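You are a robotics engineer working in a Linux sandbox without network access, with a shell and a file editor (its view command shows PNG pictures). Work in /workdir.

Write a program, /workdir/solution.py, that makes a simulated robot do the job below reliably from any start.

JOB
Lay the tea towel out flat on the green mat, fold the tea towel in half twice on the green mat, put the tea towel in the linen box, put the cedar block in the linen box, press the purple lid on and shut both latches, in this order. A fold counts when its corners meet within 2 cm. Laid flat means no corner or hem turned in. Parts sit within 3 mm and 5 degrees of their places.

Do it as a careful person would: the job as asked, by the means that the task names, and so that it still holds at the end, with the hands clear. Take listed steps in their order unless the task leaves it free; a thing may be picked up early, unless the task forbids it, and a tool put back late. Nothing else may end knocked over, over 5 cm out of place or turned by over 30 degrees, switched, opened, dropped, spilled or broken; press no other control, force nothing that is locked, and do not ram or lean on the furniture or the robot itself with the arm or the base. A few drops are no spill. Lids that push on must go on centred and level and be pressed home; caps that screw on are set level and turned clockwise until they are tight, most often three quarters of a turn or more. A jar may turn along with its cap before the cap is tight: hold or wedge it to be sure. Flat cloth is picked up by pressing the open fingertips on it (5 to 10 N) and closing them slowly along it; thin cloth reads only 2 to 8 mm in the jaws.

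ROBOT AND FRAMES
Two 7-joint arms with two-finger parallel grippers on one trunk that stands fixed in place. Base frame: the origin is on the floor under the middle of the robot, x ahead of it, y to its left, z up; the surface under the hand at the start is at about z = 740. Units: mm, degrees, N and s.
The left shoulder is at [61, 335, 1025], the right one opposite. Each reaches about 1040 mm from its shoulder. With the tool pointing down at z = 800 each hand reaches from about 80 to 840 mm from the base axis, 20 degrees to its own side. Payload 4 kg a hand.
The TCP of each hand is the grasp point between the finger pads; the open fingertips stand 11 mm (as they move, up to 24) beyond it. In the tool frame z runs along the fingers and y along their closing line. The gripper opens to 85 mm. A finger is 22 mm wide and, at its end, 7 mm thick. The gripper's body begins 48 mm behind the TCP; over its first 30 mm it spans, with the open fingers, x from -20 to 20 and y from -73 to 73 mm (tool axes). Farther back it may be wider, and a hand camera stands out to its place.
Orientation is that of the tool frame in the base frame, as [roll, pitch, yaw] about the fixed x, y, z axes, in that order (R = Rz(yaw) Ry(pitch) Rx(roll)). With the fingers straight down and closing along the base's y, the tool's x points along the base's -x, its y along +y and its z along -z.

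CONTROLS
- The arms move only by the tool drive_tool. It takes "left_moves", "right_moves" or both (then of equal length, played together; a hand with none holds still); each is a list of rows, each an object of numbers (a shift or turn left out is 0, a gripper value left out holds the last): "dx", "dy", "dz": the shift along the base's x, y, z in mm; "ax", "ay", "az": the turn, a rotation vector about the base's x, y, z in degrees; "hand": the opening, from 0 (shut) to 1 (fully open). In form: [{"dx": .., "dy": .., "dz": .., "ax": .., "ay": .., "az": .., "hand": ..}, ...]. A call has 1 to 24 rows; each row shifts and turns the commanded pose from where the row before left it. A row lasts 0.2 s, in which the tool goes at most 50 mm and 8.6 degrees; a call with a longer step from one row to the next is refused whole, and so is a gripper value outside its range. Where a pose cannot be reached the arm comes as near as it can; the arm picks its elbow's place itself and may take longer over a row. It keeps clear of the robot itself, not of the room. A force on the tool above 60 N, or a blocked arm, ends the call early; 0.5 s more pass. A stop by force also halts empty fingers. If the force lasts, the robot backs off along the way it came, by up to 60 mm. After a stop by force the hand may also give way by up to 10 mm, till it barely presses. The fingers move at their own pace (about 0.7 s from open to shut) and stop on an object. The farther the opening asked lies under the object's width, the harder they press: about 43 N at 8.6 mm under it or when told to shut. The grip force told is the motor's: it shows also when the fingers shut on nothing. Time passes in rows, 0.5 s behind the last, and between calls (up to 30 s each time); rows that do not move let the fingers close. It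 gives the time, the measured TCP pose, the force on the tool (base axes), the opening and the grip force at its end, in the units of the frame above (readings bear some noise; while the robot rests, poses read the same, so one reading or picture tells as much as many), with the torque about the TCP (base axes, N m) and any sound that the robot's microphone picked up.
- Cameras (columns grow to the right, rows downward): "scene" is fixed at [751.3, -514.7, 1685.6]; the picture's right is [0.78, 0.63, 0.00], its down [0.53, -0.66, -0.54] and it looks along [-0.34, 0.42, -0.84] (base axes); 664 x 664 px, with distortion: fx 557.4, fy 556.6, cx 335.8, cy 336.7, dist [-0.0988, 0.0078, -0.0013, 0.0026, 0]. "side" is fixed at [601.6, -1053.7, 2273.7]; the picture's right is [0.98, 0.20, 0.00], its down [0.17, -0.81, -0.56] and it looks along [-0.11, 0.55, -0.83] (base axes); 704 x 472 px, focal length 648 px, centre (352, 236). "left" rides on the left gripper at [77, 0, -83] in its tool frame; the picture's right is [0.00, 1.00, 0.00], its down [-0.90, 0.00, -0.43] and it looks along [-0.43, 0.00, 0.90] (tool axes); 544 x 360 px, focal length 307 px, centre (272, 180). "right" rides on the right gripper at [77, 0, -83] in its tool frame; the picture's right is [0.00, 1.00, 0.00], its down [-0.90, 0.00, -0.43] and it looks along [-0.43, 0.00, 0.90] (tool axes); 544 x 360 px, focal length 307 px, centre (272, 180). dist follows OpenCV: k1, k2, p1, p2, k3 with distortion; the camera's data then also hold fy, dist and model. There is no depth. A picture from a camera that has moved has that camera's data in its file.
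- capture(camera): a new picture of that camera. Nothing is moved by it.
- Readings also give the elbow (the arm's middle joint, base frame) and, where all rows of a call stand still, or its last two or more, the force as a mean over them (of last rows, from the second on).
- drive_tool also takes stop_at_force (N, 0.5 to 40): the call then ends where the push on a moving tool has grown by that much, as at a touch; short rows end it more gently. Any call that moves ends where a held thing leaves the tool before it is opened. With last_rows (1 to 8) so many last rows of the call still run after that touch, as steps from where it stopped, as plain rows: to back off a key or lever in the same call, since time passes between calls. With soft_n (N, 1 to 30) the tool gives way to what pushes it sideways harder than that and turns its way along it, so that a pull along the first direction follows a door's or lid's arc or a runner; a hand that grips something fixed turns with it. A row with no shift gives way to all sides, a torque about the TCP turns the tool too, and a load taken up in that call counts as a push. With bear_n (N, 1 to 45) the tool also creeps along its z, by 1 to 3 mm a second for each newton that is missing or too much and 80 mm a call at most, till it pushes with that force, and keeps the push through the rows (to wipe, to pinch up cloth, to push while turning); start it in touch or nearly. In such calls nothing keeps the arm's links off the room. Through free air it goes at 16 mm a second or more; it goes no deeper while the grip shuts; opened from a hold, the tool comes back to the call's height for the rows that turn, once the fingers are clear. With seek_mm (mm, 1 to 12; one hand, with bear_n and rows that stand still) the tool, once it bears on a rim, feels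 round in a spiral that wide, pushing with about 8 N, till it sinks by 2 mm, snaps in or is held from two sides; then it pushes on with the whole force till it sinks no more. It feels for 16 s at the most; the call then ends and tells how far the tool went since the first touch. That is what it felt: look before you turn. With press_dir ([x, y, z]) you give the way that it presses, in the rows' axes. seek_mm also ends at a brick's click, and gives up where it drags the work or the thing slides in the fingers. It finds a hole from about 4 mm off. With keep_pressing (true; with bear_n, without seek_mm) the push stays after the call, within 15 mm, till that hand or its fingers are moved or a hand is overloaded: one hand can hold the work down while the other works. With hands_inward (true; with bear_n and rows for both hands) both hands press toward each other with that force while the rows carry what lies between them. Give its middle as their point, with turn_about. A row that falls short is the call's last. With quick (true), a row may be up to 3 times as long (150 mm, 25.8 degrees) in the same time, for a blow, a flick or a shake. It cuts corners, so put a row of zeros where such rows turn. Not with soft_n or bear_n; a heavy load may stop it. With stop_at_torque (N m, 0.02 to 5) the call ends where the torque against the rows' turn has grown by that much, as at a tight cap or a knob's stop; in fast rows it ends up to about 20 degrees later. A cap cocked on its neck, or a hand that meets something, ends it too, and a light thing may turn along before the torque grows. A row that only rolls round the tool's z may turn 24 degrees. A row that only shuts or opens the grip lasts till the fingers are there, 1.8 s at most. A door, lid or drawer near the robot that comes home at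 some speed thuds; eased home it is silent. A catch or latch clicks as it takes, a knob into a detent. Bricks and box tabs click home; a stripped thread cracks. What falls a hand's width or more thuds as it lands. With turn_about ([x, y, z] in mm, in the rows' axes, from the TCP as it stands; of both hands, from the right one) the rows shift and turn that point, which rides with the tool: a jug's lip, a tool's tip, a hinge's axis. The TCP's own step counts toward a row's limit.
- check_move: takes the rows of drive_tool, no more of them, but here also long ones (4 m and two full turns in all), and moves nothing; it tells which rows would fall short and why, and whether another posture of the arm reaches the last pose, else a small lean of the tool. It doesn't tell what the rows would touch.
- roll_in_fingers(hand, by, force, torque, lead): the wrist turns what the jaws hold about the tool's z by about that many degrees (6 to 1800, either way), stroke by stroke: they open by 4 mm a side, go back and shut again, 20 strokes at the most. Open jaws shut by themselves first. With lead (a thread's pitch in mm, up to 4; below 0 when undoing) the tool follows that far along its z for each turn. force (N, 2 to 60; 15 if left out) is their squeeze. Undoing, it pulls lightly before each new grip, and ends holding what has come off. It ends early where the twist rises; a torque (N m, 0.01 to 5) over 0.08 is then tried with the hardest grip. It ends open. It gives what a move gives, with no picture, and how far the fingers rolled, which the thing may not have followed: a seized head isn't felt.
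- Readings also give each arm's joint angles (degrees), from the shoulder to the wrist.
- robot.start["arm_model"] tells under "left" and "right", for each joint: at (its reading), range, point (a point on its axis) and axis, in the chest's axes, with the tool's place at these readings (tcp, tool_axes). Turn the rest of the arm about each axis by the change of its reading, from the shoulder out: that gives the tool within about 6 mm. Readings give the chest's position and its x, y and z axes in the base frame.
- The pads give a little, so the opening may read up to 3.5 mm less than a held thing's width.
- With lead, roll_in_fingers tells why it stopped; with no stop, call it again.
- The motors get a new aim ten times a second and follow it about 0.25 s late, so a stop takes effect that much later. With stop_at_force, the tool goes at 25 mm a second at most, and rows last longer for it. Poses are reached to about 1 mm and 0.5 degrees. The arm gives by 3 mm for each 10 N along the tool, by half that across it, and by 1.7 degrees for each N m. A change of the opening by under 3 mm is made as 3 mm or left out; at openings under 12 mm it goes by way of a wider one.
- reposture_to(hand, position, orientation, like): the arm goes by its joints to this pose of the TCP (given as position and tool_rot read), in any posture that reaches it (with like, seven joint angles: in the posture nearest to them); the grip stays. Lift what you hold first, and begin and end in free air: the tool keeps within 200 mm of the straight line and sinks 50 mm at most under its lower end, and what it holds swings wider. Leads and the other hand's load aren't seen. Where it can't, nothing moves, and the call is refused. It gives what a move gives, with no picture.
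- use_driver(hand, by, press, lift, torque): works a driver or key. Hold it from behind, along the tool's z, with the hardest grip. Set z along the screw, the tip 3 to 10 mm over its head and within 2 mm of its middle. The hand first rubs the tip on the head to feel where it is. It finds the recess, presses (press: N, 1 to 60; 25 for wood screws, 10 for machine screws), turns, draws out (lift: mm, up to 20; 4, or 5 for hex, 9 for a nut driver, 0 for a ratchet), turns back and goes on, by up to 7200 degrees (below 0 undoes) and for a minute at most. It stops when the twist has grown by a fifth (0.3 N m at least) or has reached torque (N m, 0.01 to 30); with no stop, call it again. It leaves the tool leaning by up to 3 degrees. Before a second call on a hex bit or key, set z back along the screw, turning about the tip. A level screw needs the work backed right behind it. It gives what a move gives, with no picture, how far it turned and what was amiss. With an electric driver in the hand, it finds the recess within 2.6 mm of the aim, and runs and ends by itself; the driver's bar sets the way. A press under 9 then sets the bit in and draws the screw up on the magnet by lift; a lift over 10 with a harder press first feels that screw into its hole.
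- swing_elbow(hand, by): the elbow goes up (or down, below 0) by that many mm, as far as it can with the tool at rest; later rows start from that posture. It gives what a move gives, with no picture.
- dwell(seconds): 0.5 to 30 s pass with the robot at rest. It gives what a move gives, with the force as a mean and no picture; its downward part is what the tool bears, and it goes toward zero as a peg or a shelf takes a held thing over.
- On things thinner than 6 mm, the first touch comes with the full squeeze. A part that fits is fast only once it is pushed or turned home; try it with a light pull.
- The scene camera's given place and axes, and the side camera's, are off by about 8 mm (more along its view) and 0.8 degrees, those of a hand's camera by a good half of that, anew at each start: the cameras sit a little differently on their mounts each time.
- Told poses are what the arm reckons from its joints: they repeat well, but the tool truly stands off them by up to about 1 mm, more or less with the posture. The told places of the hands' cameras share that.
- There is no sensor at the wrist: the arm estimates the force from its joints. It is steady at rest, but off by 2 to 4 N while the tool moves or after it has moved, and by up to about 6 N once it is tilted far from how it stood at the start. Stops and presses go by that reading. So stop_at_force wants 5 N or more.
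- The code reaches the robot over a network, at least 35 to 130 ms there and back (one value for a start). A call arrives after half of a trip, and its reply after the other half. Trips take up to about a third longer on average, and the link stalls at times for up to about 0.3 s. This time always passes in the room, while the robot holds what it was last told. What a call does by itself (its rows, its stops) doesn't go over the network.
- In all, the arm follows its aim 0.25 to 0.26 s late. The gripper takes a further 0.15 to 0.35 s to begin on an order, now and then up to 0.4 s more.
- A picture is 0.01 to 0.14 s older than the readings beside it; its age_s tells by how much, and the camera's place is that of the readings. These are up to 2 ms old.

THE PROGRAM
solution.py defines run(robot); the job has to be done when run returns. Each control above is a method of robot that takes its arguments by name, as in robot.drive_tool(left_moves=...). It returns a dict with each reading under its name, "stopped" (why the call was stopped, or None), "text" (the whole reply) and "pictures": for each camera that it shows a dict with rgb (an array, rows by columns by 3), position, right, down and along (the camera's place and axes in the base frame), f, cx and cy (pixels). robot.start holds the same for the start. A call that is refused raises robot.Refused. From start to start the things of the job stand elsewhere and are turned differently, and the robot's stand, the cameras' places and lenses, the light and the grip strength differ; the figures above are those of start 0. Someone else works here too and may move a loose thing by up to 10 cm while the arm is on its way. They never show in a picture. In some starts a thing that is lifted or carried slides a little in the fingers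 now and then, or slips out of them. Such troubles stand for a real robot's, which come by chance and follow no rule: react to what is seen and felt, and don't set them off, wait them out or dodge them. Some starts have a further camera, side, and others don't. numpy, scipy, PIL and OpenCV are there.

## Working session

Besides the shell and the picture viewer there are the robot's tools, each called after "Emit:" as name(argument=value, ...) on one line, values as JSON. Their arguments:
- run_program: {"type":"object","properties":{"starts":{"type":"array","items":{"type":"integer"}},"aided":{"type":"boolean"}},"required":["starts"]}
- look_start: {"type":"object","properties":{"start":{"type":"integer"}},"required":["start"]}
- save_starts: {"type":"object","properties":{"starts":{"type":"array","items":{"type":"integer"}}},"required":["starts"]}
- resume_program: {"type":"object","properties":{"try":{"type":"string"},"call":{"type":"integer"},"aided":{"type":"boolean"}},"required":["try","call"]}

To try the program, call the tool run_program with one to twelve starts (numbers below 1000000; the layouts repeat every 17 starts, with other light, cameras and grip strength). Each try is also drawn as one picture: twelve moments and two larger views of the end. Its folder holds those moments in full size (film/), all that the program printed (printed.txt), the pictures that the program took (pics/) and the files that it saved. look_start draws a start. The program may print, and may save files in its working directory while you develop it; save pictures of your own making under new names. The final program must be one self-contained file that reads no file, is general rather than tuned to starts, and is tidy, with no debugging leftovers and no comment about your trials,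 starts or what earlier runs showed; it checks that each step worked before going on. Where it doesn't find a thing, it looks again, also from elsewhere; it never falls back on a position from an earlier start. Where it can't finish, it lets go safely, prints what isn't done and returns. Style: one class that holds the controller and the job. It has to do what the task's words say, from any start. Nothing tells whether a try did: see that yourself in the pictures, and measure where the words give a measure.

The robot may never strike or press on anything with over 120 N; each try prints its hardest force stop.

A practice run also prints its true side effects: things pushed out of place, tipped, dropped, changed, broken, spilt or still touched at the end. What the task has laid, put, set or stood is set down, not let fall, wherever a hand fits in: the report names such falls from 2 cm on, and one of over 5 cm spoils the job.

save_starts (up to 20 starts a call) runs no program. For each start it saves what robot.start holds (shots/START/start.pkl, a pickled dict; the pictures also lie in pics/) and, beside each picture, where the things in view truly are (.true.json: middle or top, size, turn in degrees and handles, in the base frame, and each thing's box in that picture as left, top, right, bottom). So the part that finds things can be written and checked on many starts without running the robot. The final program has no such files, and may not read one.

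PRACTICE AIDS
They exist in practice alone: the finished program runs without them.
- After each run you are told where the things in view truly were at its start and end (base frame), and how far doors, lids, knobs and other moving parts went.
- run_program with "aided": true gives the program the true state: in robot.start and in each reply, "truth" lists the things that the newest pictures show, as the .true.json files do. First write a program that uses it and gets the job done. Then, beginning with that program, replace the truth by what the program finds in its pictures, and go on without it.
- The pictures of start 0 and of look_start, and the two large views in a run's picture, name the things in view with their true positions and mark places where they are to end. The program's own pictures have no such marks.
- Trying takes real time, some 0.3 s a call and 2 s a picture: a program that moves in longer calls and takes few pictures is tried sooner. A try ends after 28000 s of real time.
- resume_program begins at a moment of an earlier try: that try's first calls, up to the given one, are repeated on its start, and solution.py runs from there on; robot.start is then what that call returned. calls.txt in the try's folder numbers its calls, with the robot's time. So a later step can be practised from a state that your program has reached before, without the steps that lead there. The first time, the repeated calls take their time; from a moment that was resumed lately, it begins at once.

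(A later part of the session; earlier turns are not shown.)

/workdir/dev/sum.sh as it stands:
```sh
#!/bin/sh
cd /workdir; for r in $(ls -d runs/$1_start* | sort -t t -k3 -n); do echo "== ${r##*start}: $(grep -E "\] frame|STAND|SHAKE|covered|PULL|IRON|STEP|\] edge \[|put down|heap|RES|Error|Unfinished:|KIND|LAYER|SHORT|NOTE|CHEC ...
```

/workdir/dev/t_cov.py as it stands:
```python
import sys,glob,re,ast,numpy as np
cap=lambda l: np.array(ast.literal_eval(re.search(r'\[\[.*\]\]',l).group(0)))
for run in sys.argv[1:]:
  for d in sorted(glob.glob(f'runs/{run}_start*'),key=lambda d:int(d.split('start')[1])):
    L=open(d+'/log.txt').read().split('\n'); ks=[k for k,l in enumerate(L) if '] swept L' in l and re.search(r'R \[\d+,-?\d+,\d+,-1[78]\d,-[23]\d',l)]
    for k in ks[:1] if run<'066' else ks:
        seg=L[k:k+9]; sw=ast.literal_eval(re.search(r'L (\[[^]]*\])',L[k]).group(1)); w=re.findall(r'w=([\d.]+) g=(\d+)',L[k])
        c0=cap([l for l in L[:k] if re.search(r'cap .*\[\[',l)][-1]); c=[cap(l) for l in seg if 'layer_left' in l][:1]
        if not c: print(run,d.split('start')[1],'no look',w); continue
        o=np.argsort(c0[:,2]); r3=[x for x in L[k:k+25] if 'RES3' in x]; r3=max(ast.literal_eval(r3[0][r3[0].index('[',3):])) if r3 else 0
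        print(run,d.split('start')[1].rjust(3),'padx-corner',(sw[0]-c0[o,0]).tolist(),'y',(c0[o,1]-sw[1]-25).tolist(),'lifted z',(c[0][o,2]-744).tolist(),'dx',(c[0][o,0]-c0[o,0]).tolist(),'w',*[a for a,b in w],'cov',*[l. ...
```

```bash
cd /workdir && python3 dev/t_par.py 072 | cut -c1-330; python3 dev/t_dang2.py 072;  python3 dev/t_dang.py 072; python3 dev/t_f2.py 072 | cut -c1-200; for s in 120 121 122 123 125 127 128 129 130; do echo "== $s $(grep -E 'STEP [FI]|CHECK|RES[023]|LAYER|SHORT|NOTE|SHAKE|put down' runs/072_start$s/log.txt | sed -E 's/\[([0-9]+)s [0-9]+r\]/\1/; s/\.[0-9]//g; s/, /,/g; s/^[0-9]+ (CHECK|RES|put)/\1/; s/STEP //; s/SHAKE.*/S/' | cut -c1-50 | tr '\n' '|' | cut -c1-620)"; done
```

```text
072 119 U T G(1,3,2,0 z0,11) sr6 sl5 FLAT 1:4 2:19
072 120 U T G(2,1,3,0 z14,15) sr4 sl5 FLAT 1:13 2:32 U T B(4,1,3,0 z6,0) sr4 T G(1,2,1,0 z10,9) sr4 T T G(1,7,2,12 z11,10) i G(2,6,2,12 z10,9) i G(2,6,2,1 z10,10) T B(4,2,5,0 z2,0) i B(4,2,3,1 z1,0) sr8 T G(0,12,2,3 z12,13) i G(1,1,1,3 z9,12) sr3 sl8 FLAT 1:12 2:18 miss
072 121 U T G(4,0,0,0 z0,5) G(0,1,2,1 z0,1) sr0 sl4 FLAT 1:6 2:27 U B(0,4,4,0 z0,0) T G(1,0,1,1 z2,12) sr3 sl3 FLAT 1:7 2:39 U B(1,7,3,2 z0,0) T G(6,13,0,2 z0,9) i G(4,12,0,2 z0,9) i G(6,14,4,2 z0,3) T B(15,4,0,1 z0,9) i B(3,4,0,1 z0,9) T G(1,3,1,1 z0,8) sr3 sl4 FLAT 1:10 2:17 miss
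072 122 U T G(0,1,6,5 z5,0) i G(0,1,2,5 z5,0) i G(0,1,2,9 z6,0) T B(0,2,10,4 z0,3) i B(0,2,11,4 z0,0) T T B(1,2,13,2 z0,8) i B(0,1,14,3 z0,0) T G(1,2,3,15 z9,5) i G(4,2,1,16 z9,4) U T B(3,1,12,1 z14,3) i B(2,3,8,2 z11,0) T T B(1,1,11,3 z9,0) i B(1,2,14,2 z9,0) T G(1,1,1,14 z11,5) i G(1,1,0,5 z11,5) T B(2,0,7,2 z5,0) i B(2,0,5,1 
072 123 U T G(2,2,2,2 z2,15) sr5 sl7 FLAT 1:7 2:18 miss U T G(0,3,0,0 z10,6) sr4 T B(2,2,2,1 z6,13) sr4 T G(1,2,2,1 z10,8) sr3 sl10 T B(5,1,2,1 z0,16) i B(12,0,2,1 z0,16) T G(0,2,2,6 z11,12) i G(0,2,1,1 z11,12) G(2,0,2,1 z11,6) sr3 sl10 T B(2,2,1,2 z3,16) sr5 sl2 FLAT 1:27 miss U
072 124 U T G(1,12,2,0 z0,6) i G(4,12,1,0 z0,5) T B(6,2,0,1 z8,14) i B(2,1,0,0 z8,14) T G(0,1,2,1 z8,7) sr5 sl4 FLAT 1:15 2:13
072 125 U T G(2,0,2,2 z16,18) G(2,1,1,0 z15,18) sr4 sl4 FLAT 1:14 2:14 U T G(3,2,1,2 z13,13) sr6 T B(2,2,2,2 z6,13) sr3 sl5 FLAT 1:7 miss U T B(2,0,1,1 z10,12) sr3 sl4 FLAT 1:10 2:46
072 126 U T G(0,2,1,1 z2,5) sr0 sl6 FLAT 1:8 2:20
072 127 U T G(2,3,1,1 z0,0) G(1,4,2,1 z0,0) G(2,15,2,2 z0,0) i G(1,14,2,0 z0,0) T B(12,0,3,0 z7,16) i B(1,1,2,0 z7,16) T G(1,1,3,0 z7,1) sr3 sl5 FLAT 1:3 2:121 miss U T T B(6,1,1,5 z4,2) i B(2,2,1,8 z4,2) i B(2,1,1,0 z4,2) sr2 sl2 FLAT 1:10 2:44
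072 128 U T G(1,4,0,1 z0,4) sr1 sl5 FLAT 1:5 2:19 miss U T T G(0,1,1,2 z10,6) sr3 sl2 FLAT 1:12 2:21
072 129 U T G(1,0,1,0 z1,3) sr2 sl0 FLAT 1:5 2:18 U U T T G(2,1,1,3 z15,10) sr3 sl4 FLAT 1:13 2:17
072 130 U T G(1,8,3,4 z0,0) i G(3,12,2,1 z0,0) T B(4,0,1,0 z5,3) T G(0,4,0,2 z0,7) sr1 sl2 FLAT 1:9 2:12 miss U U T B(0,1,1,1 z1,18) sr10 T G(2,0,4,1 z9,1) sr3 sl7 FLAT 1:10 2:13 miss
072 119 | F zmin55 l0 r0 ->19 | T zmin50 l0 r273 ->12
072 120 | F zmin54 l0 r0 ->33 | F zmin54 l0 r0 ->18 | T zmin41 l0 r122 ->25
072 121 | F zmin56 l0 r0 ->27 | F zmin56 l0 r0 ->40 | F zmin60 l0 r0 ->18 | T zmin22 l685 r21 ->35
072 122 | F zmin54 l23 r151 ->76
072 123 | F zmin55 l0 r9 ->18 | T zmin52 l0 r222 ->26 | F zmin0 l704 r0 ->276
072 124 | F zmin52 l0 r0 ->14 | T zmin51 l0 r109 ->13
072 125 | F zmin57 l0 r0 ->14 | F zmin3 l988 r0 ->272 | F zmin56 l0 r0 ->46
072 126 | F zmin53 l0 r0 ->20 | T zmin52 l0 r136 ->19
072 127 | F zmin2 l45 r0 ->122 | T zmin56 l0 r100 ->118 | F zmin58 l0 r0 ->44
072 128 | F zmin62 l0 r0 ->20 | T zmin50 l0 r71 ->26 | F zmin58 l0 r0 ->22 | T zmin52 l0 r68 ->17
072 129 | F zmin62 l0 r0 ->19 | F zmin54 l0 r0 ->17 | T zmin56 l0 r54 ->10
072 130 | F zmin57 l0 r0 ->12 | T zmin45 l181 r147 ->22 | F zmin62 l0 r0 ->14 | T zmin34 l1031 r178 ->28
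072 119 F cov0 bump6 n83 19+ | T cov0 bump0 n88 12+
072 120 F cov0 bump4 n83 33+ | F cov0 bump10 n82 18+ | T cov0 bump9 n89 25+
072 121 F cov0 bump1 n83 27+ | F cov0 bump3 n84 40+ | F cov0 bump1 n87 18+ | T cov685 bump43 n90 35+
072 122 F cov23 bump0 n82 76+
072 123 F cov0 bump1 n79 18+ | T cov0 bump7 n83 26+ | F cov704 bump11 n81 276+
072 124 F cov0 bump1 n82 14+ | T cov0 bump1 n90 13+
072 125 F cov0 bump0 n84 14+ | F cov988 bump13 n85 272+ | F cov0 bump1 n86 46+
072 126 F cov0 bump5 n83 20+ | T cov0 bump0 n83 19+
072 127 F cov45 bump14 n81 122+ | T cov0 bump29 n90 118+ | F cov0 bump1 n82 44+
072 128 F cov0 bump3 n86 20+ | T cov0 bump8 n87 26+ | F cov0 bump6 n85 22+ | T cov0 bump5 n83 17+
072 129 F cov0 bump5 n85 19+ | F cov0 bump1 n84 17+ | T cov0 bump7 n93 10+
072 130 F cov0 bump4 n82 12+ | T cov181 bump44 n89 22+ | F cov0 bump0 n83 14+ | T cov1031 bump23 n84 28+
072 119 far [2 3] before (276, 0) (275, 4) sprung ( 17, -4,23) (  6, -4,21) end (  1,  0,19) ( -3,  0,14) w 5.9 5.5 cov 6 19 => 19
072 120 far [2 3] before (279, 0) (271,10) sprung ( 62, -8, 7) ( 52, -5,33) end ( 24, -6, 8) ( -1,-21,20) w 3.7 4.8 cov 4 22 => 32
072 120 far [2 3] before (275, 0) (270,11) sprung ( 22, -6,24) (  1, -8,16) end ( -3, -3,18) ( -4, -4, 2) w 4.1 7.1 cov 4 29 => 18
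072 121 far [2 3] before (277, 5) (274, 6) sprung (  4, -5,17) (  0, -1,21) end (-20,-11,12) ( -6,  0,11) w 3.1 3.9 cov 1 14 => 26
072 121 far [2 3] before (276, 4) (270, 5) sprung ( -1, -5,17) (-15, -4,11) end (-33,-17,11) (-17, -5, 8) w 6.5 5.7 cov 3 17 => 39
072 121 far [2 3] before (277, 4) (270, 4) sprung (  8, -5,22) ( 11,-18,20) end ( -6, -2,16) ( -7, -7,15) w 3.1 4.7 cov 1 15 => 17
072 122 far [2 3] before (271, 0) (264,16) sprung ( 61,  7, 9) ( 57, -1,35) end ( 70,  8, 8) ( -5, -1, 6) w 2.9 3.3 cov 0 46 => 75
072 123 far [2 3] before (274, 0) (268, 4) sprung ( 10, -7,22) ( -1, -6,18) end ( -6, -5,15) ( -6, -5,12) w 7.8 8.1 cov 1 22 => 18
072 124 far [2 3] before (278, 0) (271,14) sprung ( 10, -1,14) ( -3, -1, 5) end (-11,  2, 7) (-11,  0, 2) w 6.8 6.8 cov 1 15 => 13
072 125 far [2 3] before (277, 0) (270,13) sprung ( 24, -6,28) (  0, -4,14) end ( -5, -5,12) ( -1, -1, 8) w 6.5 6.8 cov 0 18 => 14
072 125 far [1 0] before (276, 0) (274,10) sprung ( 43, -9, 7) (-25, -7, 0) end (-32, -5,26) (-42, -8,-3) w 7.5 4.5 cov 1 17 => 46
072 126 far [2 3] before (278, 5) (270, 5) sprung ( 14, -9,23) (  9,  1,19) end (-14, -3,10) ( -5,  3, 6) w 6.4 6.4 cov 6 22 => 20
072 127 far [3 2] before (273, 7) (275, 8) sprung ( 56, -3, 5) (117,-42,18) end ( 60, -4, 5) (113,-39,18) w 12.0 6.1 cov 14 37 => 121
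072 127 far [3 2] before (274, 0) (276,10) sprung (  6,-11,16) (-28,-17, 0) end (  0,-14,19) (-35,-17, 0) w 2.9 4.5 cov 1 30 => 44
072 128 far [2 3] before (275, 5) (273, 5) sprung ( 29,  1,17) ( 10,-14,15) end (-11, -1,14) (-12, -3,13) w 3.2 6.8 cov 4 16 => 19
072 128 far [2 3] before (280, 4) (271, 9) sprung ( 31, -4,17) ( -3, -9,16) end (-16, -9, 8) (-12, -5, 7) w 3.5 6.5 cov 6 28 => 21
072 129 far [2 3] before (276, 6) (275, 8) sprung (  6, -1,14) ( -2,  3,16) end (-12, -2,11) ( -9,  7, 9) w 11.2 8.0 cov 5 37 => 18
072 129 far [0 1] before (275, 0) (269,12) sprung ( 24,-13,24) ( -5, -4, 5) end (  3,  1,17) ( -6,  0, 4) w 4.8 4.8 cov 1 19 => 17
072 130 far [2 3] before (278, 5) (270, 5) sprung ( 20,  3,17) ( -1, -3,12) end (  1,  6, 8) ( -4, -1,10) w 4.0 8.4 cov 4 28 => 12
072 130 far [2 3] before (275, 8) (267,12) sprung ( 13,  0,19) ( -1, -4,13) end (-12,  1, 7) ( -8,  0, 5) w 4.0 7.2 cov 1 73 => 13
== 120 180 FLAT|212 F1 True|CHECK [285,202] 97|244 F2 True|RES2 [14,31,30,19,32]|CHECK [204,131] 95|250 S|put down ['left']|671 FLAT|703 F1 True|CHECK [284,202] 97|734 F2 True|RES2 [4,16,7,18,18]|CHECK [204,143] 97|759 LAYER LEFT [6,9]|764 IN False|put down []|RES0 [15,23,4,25,25]|771 S|put down ['left']|
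== 121 186 FLAT|222 F1 True|CHECK [284,203] 98|255 F2 True|RES2 [4,17,9,27,27]|CHECK [209,144] 93|261 S|put down ['left']|432 FLAT|462 F1 True|CHECK [285,204] 98|493 F2 True|RES2 [5,20,18,39,39]|CHECK [207,148] 91|497 S|put down ['left']|782 FLAT|820 F1 True|CHECK [285,203] 98|837 SHORT right [507,-88,828,-270,-5,0] err [-5,0,|851 F2 True|RES2 [7,5,13,17,17]|CHECK [205,144] 97|878 LAYER LEFT [3,3]|883 IN False|put down []|RES0 [18,13,17,24,34]|
== 122 772 FLAT|812 F1 True|CHECK [283,203] 98|845 F2 True|RES2 [11,75,4,66,75]|CHECK [203,153] 93|
== 123 put down ['left']|157 FLAT|200 F1 True|CHECK [283,204] 98|232 F2 True|RES2 [5,3,11,18,18]|CHECK [205,144] 96|261 LAYER LEFT [5,6]|265 IN False|put down []|RES0 [11,19,4,26,26]|273 S|put down ['left']|685 FLAT|718 F1 True|CHECK [289,203] 97|735 LAYER LEFT [1,4]|739 F2 False|put down []|RES0 [39,8,268,262,276]|802 NOTE stopped in row 13 (right hand): the held |put down ['left']|
== 125 223 FLAT|264 F1 True|CHECK [285,203] 97|298 F2 True|RES2 [2,6,7,14,14]|CHECK [206,143] 94|303 S|put down ['left']|527 FLAT|561 F1 True|CHECK [285,203] 98|581 LAYER LEFT [1,3]|585 F2 False|put down []|RES0 [17,9,261,272,272]|758 FLAT|798 F1 True|CHECK [284,204] 98|831 F2 True|RES2 [30,6,46,38,46]|CHECK [203,149] 91|
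== 127 309 FLAT|348 F1 True|CHECK [281,203] 98|380 F2 True|RES2 [1,64,60,121,121]|CHECK [202,140] 98|407 LAYER LEFT [4,8]|412 IN False|put down []|RES0 [5,58,65,115,118]|420 S|put down ['left']|498 SHORT left [380,0,954,180,25,-0] err [4,49,2,1|498 SHORT left [380,0,954,180,25,-0] err [4,49,2,1|694 FLAT|733 F1 True|CHECK [285,202] 97|764 F2 True|RES2 [11,39,24,44,44]|CHECK [199,163] 83|769 S|put down ['left']|
== 128 201 FLAT|237 F1 True|CHECK [283,202] 98|270 F2 True|RES2 [5,2,14,19,19]|CHECK [205,146] 95|298 LAYER LEFT [7,4]|303 IN False|put down []|RES0 [17,13,9,20,26]|310 S|put down ['left']|put down ['left']|492 FLAT|523 F1 True|CHECK [287,202] 98|555 F2 True|RES2 [8,5,14,21,21]|CHECK [205,144] 96|601 IN True|CHECK stripes 2503 2434 [139,38]|RES3 [13,8,11,16,17]|723 SHORT right [427,-368,916,-180,0,-0] err [-0,-|781 SHORT left [466,-316,908,257,9,-13] err [-8,3,|
== 129 181 FLAT|220 F1 True|CHECK [285,202] 98|250 F2 True|RES2 [5,10,13,18,18]|CHECK [206,150] 94|255 S|put down ['left']|580 FLAT|619 F1 True|CHECK [286,203] 97|651 F2 True|RES2 [15,4,17,5,17]|CHECK [208,145] 95|679 SHORT right [377,-16,831,-182,-30,-4] err [-1,|698 IN True|CHECK stripes 3199 3199 [138,41]|RES3 [9,7,7,4,10]|819 SHORT right [425,-368,916,-180,0,0] err [-1,0,|881 SHORT left [465,-316,907,256,8,-13] err [-7,4,|
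== 130 251 FLAT|284 F1 True|CHECK [288,202] 98|318 F2 True|RES2 [6,8,10,12,12]|CHECK [206,146] 95|344 LAYER LEFT [5,6]|349 IN False|put down []|RES0 [19,7,9,15,22]|357 S|put down ['left']|702 FLAT|749 F1 True|CHECK [285,203] 97|782 F2 True|RES2 [3,4,9,12,13]|CHECK [205,146] 95|808 LAYER LEFT [4,4]|812 IN False|put down []|RES0 [28,10,16,17,28]|
```

```bash
cd /workdir && diff src_069/54_fold.py src/54_fold.py | grep '^[<>]' | cut -c1-150; python3 dev/t_cov.py 069 070 071 072 | sed 's/, /,/g; s/padx-corner/px/; s/lifted //' | cut -c1-150
```

```text
<                        for on, z in ((-8, 47), (-8, 8), (20, 8), (48, 7))] for hand, tip in tips.items()}
>                        for on, z in ((-8, 47), (-8, 9.5), (24, 9.5), (48, 7))] for hand, tip in tips.items()}
<         start = self.take_side(towel, 90, 4, dict(left=24, right=11), dict(left=(180, 0, 0), right=(-180, -SPLAY, 0)))
>         start = self.take_side(towel, 90, 4, dict(left=27, right=12), dict(left=(180, 0, 0), right=(-180, -SPLAY, 0)))
<         return np.all(np.abs(seen - 7 - size) < 9) and towel['area'] > 0.955 * np.prod(seen) and self.over_mat(towel['outline'], -3).all()
>         return np.all(np.abs(seen - 7 - size) < (9, 5)) and towel['area'] > 0.94 * np.prod(seen) and self.over_mat(towel['outline'], -3).all()
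<             elif folds and self.lies_folded(towel, (TOWEL_SIZE[1], TOWEL_SIZE[0] / 2)):
>             elif folds == 1 and self.lies_folded(towel, (TOWEL_SIZE[1], TOWEL_SIZE[0] / 2)):
<                 folds = 1 + held
>                 folds = 2 * held
069  83 px [12,13,19,13] y [18,20,19,18] z [49,57,67,68] dx [1,-1,1,-2] w 13.6 8.4 cov 8 228 box 13
069  84 px [8,17,11,21] y [24,21,26,18] z [9,62,61,94] dx [36,5,4,17] w 6.5 8.7 cov 1018 428 box 0
069  85 px [8,15,23,8] y [16,14,17,16] z [53,56,60,68] dx [0,-1,0,0] w 11.6 12.7 cov 0 292 box 18
069  86 px [10,11,21,23] y [21,23,19,13] z [54,58,64,78] dx [1,0,2,7] w 8.5 9.2 cov 2 232 box 12
069  87 px [12,13,19,19] y [17,20,15,16] z [44,61,63,65] dx [19,-2,-2,3] w 9.9 8.4 cov 1 228 box 47
069  88 px [17,15,14,20] y [19,20,17,19] z [51,55,63,62] dx [4,0,-2,-3] w 8.4 2.0 cov 0 345 box 16
069  89 px [4,7,14,17] y [22,20,23,17] z [52,53,63,71] dx [8,-1,-2,7] w 7.4 10.5 cov 31 442 box 15
069  91 px [20,21,22,16] y [14,12,18,21] z [52,57,67,74] dx [-2,-2,-5,-6] w 7.7 2.4 cov 0 72 box 22
069  92 px [9,9,15,23] y [19,19,19,10] z [51,57,60,67] dx [7,0,1,14] w 7.6 7.6 cov 0 322 box 15
069  93 px [17,16,22,21] y [21,20,17,17] z [53,57,63,65] dx [5,-3,-4,-2] w 8.3 8.3 cov 0 153 box 16
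069  94 px [16,19,19,13] y [19,20,14,15] z [49,59,64,67] dx [2,1,-2,-3] w 11.5 7.9 cov 697 box 0
070  97 px [25,23,31,16] y [20,21,12,15] z [56,58,66,66] dx [3,-3,0,-3] w 10.4 3.6 cov 4 417 box 19
070  99 px [11,34,3,22] y [15,15,20,16] z [59,73,68,76] dx [0,2,2,6] w 7.9 13.5 cov 21 192 box 35
070 102 px [18,19,24,24] y [25,25,16,16] z [42,67,66,70] dx [17,5,5,8] w 7.2 9.2 cov 3 370 box 23
070 103 px [26,25,29,24] y [19,21,22,18] z [41,56,61,67] dx [10,-7,-6,-4] w 7.5 12.5 cov 2 408 box 11
070 105 px [26,27,31,25] y [19,21,15,17] z [55,63,70,73] dx [-1,-1,1,0] w 8.1 7.8 cov 0 515 box 0
070 106 px [25,29,7,22] y [17,17,19,15] z [51,58,71,65] dx [-1,-2,-8,-3] w 10.4 13.2 cov 8 509 box 0
071 107 px [22,26,31,19] y [18,19,13,15] z [54,57,66,69] dx [2,-2,1,-6] w 7.6 3.2 cov 3 87 box 13
071 108 px [20,20,20,18] y [19,17,19,16] z [49,56,61,63] dx [3,0,0,2] w 10.8 7.6 cov 2 88 box 10
071 110 px [24,21,20,26] y [16,20,15,11] z [52,57,65,65] dx [2,-3,-2,-2] w 9.0 6.2 cov 2 88 box 8
071 111 px [14,18,20,19] y [15,14,15,15] z [50,56,66,69] dx [-2,-4,-4,-1] w 7.3 7.3 cov 5 79 box 9
071 112 px [22,25,17,23] y [18,17,15,18] z [51,59,74,67] dx [2,0,0,-1] w 10.1 7.2 cov 3 73 box 10
071 114 px [11,-5,28,18] y [25,0,14,13] z [57,68,85,89] dx [-2,4,0,4] w 6.4 8.7 cov 7 87 box 48
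071 116 px [22,22,24,18] y [21,23,19,14] z [50,55,58,68] dx [2,-5,-9,-9] w 8.4 7.6 cov 2 88 box 15
071 117 px [13,13,5,18] y [17,17,24,15] z [63,50,65,73] dx [9,-1,-5,12] w 14.1 13.3 cov 30 86 box 0
071 118 px [22,24,24,11] y [17,16,18,16] z [58,63,68,70] dx [-2,-1,-1,-8] w 11.3 5.1 cov 1 88 box 13
072 119 px [15,13,17,13] y [16,17,16,16] z [50,57,66,70] dx [0,-5,-8,-6] w 7.9 9.2 cov 0 73 box 12
072 120 px [16,17,21,20] y [15,19,13,14] z [41,54,62,90] dx [14,-3,-3,9] w 6.8 10.9 cov 8 85 box 0
072 121 px [12,12,19,18] y [17,20,11,16] z [22,71,81,94] dx [30,13,-1,10] w 3.6 6.8 cov 40 67 box 0
072 123 px [14,19,23,23] y [22,22,17,17] z [52,62,65,91] dx [8,3,4,15] w 5.9 11.5 cov 7 88 box 0
072 124 px [12,10,22,22] y [18,21,20,22] z [51,57,60,66] dx [-1,-1,5,14] w 8.8 11.2 cov 0 88 box 13
072 126 px [7,12,15,24] y [16,15,19,12] z [52,57,64,91] dx [-2,-2,-2,17] w 9.6 6.4 cov 0 87 box 19
072 127 px [19,18,-42,-95] y [19,20,15,-20] z [56,67,81,73] dx [0,2,11,3] w 8.3 13.1 cov 27 85 box 0
072 128 px [8,12,22,21] y [18,17,14,16] z [50,56,65,71] dx [3,-2,0,11] w 9.7 6.8 cov 8 87 box 0
072 128 px [4,9,19,23] y [15,22,13,9] z [52,55,84,80] dx [12,-2,-1,6] w 8.9 5.7 cov 6 87 box 17
072 129 px [13,17,21,12] y [15,15,15,16] z [56,63,73,78] dx [-1,-3,1,-2] w 10.8 8.8 cov 4 85 box 10
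072 130 px [19,19,18,23] y [14,20,23,16] z [45,53,69,57] dx [14,-3,-3,-5] w 6.5 11.2 cov 43 84 box 0
072 130 px [11,9,18,22] y [17,20,19,20] z [34,53,55,70] dx [43,-1,2,23] w 6.0 4.0 cov 23 88 box 0
```

```bash
cd /workdir && grep -nE "swept|covered|sprung|STEP F2" runs/072_start120/log.txt | head -5 | cut -c1-120; awk '$2>226 && $2<246' runs/072_start120/calls.txt | tr '\n' ';'; echo; grep -nE "sprung|STEP F2" runs/072_start121/log.txt | head -5 | cut -c1-120;  awk '$2>240 && $2<256' runs/072_start121/calls.txt | tr '\n' ';'; ls dev | tr '\n' ' '; cat dev/mkst.py 2>/dev/null; cat dev/e62.py | head -30
```

```text
33:[129s 414r] cap 16 scene sprung [[567,195,778],[582,-136,749],[376,-176,744],[367,213,747]] 0.8 778.0
42:[148s 457r] swept L [404,201,768,90,3,0] z=768.2 F=[-3.0,0.0,11.3] w=2.7 g=41 j=[-5,41,-37,123,55,30,14] R [414,-160,
44:[166s 531r] cap 20 scene sprung [[317,242,744],[295,-152,750],[552,-168,762],[578,220,758]] 1.0 762.0
70:[228s 665r] swept L [548,60,769,90,-5,0] z=768.8 F=[4.1,3.5,10.0] w=3.7 g=14 j=[12,57,-30,75,26,58,44] R [545,-88,768
72:[230s 677r] covered left 0 4
109 228.4 s drive_tool;110 230.2 s drive_tool;111 230.2 s capture;112 230.4 s capture;113 234.4 s drive_tool;114 236.2 s drive_tool;115 237.4 s drive_tool;116 237.5 s capture;117 239.4 s drive_tool;118 242.4 s drive_tool;119 243.8 s drive_tool;120 245.8 s swing_elbow;
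32:[123s 409r] cap 16 scene sprung [[550,209,749],[561,-138,749],[381,-175,747],[378,220,749]] 0.8 763.0
43:[157s 509r] cap 20 scene sprung [[274,213,746],[297,-182,745],[569,-167,744],[552,218,744]] 1.0 756.0
80:[249s 762r] cap 33 scene sprung [[305,72,748],[307,71,744],[310,67,761],[306,71,765]] 0.3 766.0
81:[255s 784r] STEP F2 True
109:[384s 1231r] cap 41 scene sprung [[576,203,744],[563,-124,744],[314,-180,747],[303,212,751]] 1.0 764.0
126 240.7 s drive_tool;127 240.8 s capture;128 240.8 s capture;129 244.8 s drive_tool;130 247.3 s drive_tool;131 249.2 s drive_tool;132 249.2 s capture;133 251.1 s drive_tool;134 254.0 s drive_tool;135 255.4 s drive_tool;base.py caps.py col.py devjob.py e1.py e10.py e11.py e12.py e13.py e14.py e15.py e16.py e17.py e18.py e19.py e2.py e20.py e21.py e22.py e23.py e24.py e25.py e26.py e27.py e28.py e29.py e3.py e30.py e31.py e33.py e34.py e35.py e36.py e4.py e40.py e41.py e42.py e43.py e44.py e45.py e46.py e47.py e47_.py e48.py e48_.py e49.py e49_.py e5.py e50.py e50_.py e51.py e51_.py e54.py e56.py e57.py e58.py e59.py e60.py e61.py e62.py e63.py e64.py e7.py e70.py e71.py e8.py e9.py lg.sh lib10.py lib11.py lib8.py lib9.py mkst.py mock.py off.py old_50_towel.txt sh.py st.py st2.txt strip.py sum.sh t1.py t2.py t_act.py t_box.py t_c2.py t_c3.py t_caps.py t_chk.py t_corner.py t_cov.py t_dang.py t_dang2.py t_f.py t_f1.py t_f2.py t_fr.py t_g2.py t_h2.py t_heap.py t_iron.py t_lid.py t_ll.py t_mat.py t_par.py t_pull.py t_see.py t_st.py t_things.py t_turn.py t_unf.py t_z.py tv.py import sys; sys.path.insert(0,'/workdir/dev')
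from off import *
# usage: mkst.py 040_start30:17 ...  -> dev/st.py (calibration by time) and the call numbers
out={}
for a in sys.argv[1:]:
    r,n=a.split(':'); c=pickle.load(open(f'runs/{r}/c{int(n):03d}.pkl','rb'))
    calls=[l for l in open(f'runs/{r}/calls.txt') if 'capture' in l]
    f=lambda v:np.round(v,3).tolist()
    out[float(c['last']['time_s'])]=dict(white={k:f(v) for k,v in c['white'].items()},mount_error={k:f(v) for k,v in c['mount_error'].items()},mat=f(c['mat']),mat_size=f(c['mat_size']),name=a)
    print(a,c['last']['time_s'],calls[int(n)-1][:60].strip())
open('dev/st.py','w').write('STS='+repr(out)+'\n')
import os, re
def run(robot):
    s = Dev(robot); s.resume()
    n = int(re.search(r'(\d+)_start', os.getcwd()).group(1)) if re.search(r'(\d+)_start', os.getcwd()) else 0
    s.say('run', n, os.getcwd())
    try:
        t = s.see_towel(s.shoot('left'), s.mat[:2], (230, 290))
        s.places['box'] = box = s.mat + [35, -348, 0]
        old = s.layer_left
        def layer_left(*a):
            if old(*a): raise TimeoutError
        s.layer_left = layer_left
        if LAG:
            def sweep(ways):
                rows = {}
                for hand, way in ways.items():
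                    r = [s.row(a, b) for (a, _), (b, _) in zip(way, way[1:])] + [{} for _ in range(5)]
                    for k, (_, o) in enumerate(way[1:]): r[k + LAG]['hand'] = float(o / 85)
                    rows[hand] = r
                s.drive(rows)
            s.sweep = sweep
        s.say('IN', s.lift_into_box(t, box))
        s.shoot('scene'); s.res(3)
    except Exception:
        import traceback; s.say(traceback.format_exc()[-100:])
LAG = 1
```

```bash
cd /workdir && for s in 120 122 127 121; do echo $s $(grep -nE "cap .*(layer_left|sprung|look_at_mat)|STEP F2" runs/072_start$s/log.txt | grep -B3 -A1 "STEP F2" | grep cap | awk '{print $4}' | head -4 | tr '\n' ','); done > v/l.txt; cat v/l.txt; python3 dev/t_z.py 072 340 4 $(sed 's/ /:/; s/,$//' v/l.txt)
```

```text
120 30,31,32,33,
122 86,87,88,89,
127 42,43,44,45,
121 31,32,33,34,
```

View /workdir/v/a.png

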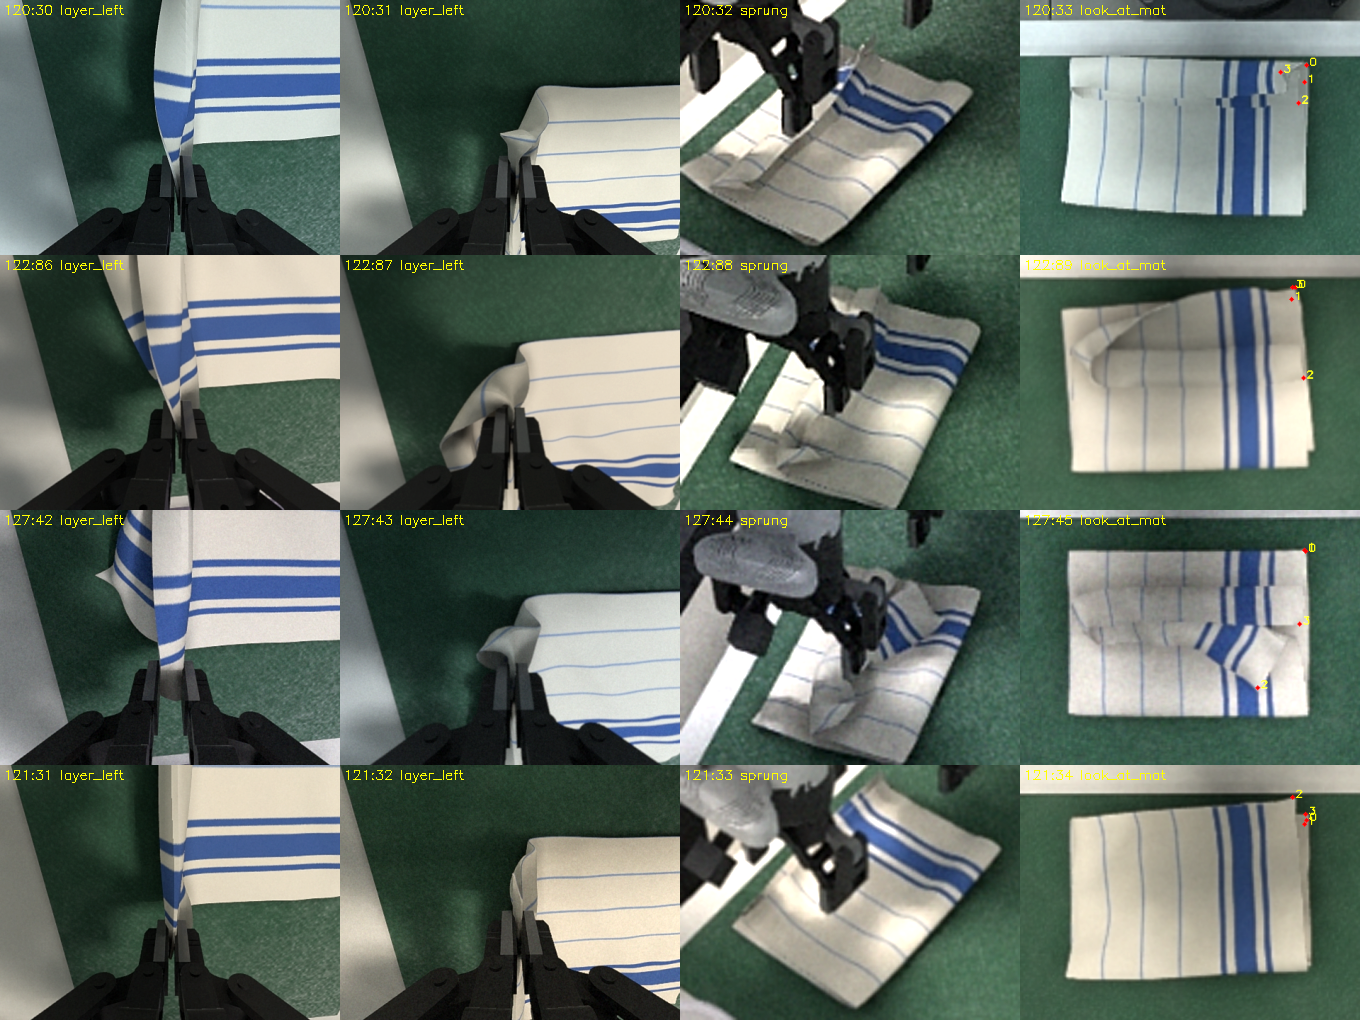

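```bash
cd /workdir; ls; wc -l src/*.py; cat mk.sh
```

```text
__pycache__
dev
final.py
mk.sh
pics
runs
shots
show_starts.py
solution.py
src
src_038
src_042
src_053
src_055
src_056
src_059
src_060
src_064
src_069
src_070
src_071
start0
v
vis.py
   98 src/00_head.py
  166 src/10_arms.py
  133 src/20_eyes.py
   79 src/30_mat.py
  116 src/40_towelsee.py
  226 src/50_cloth.py
  291 src/52_spread.py
  172 src/54_fold.py
  136 src/60_things.py
   71 src/70_pack.py
  197 src/75_lid.py
   35 src/80_job.py
 1720 total
#!/bin/sh
cd /workdir; cat src/[0-8]*.py dev/devjob.py dev/st.py dev/$1.py > solution.py; python3 -m py_compile solution.py; date
```

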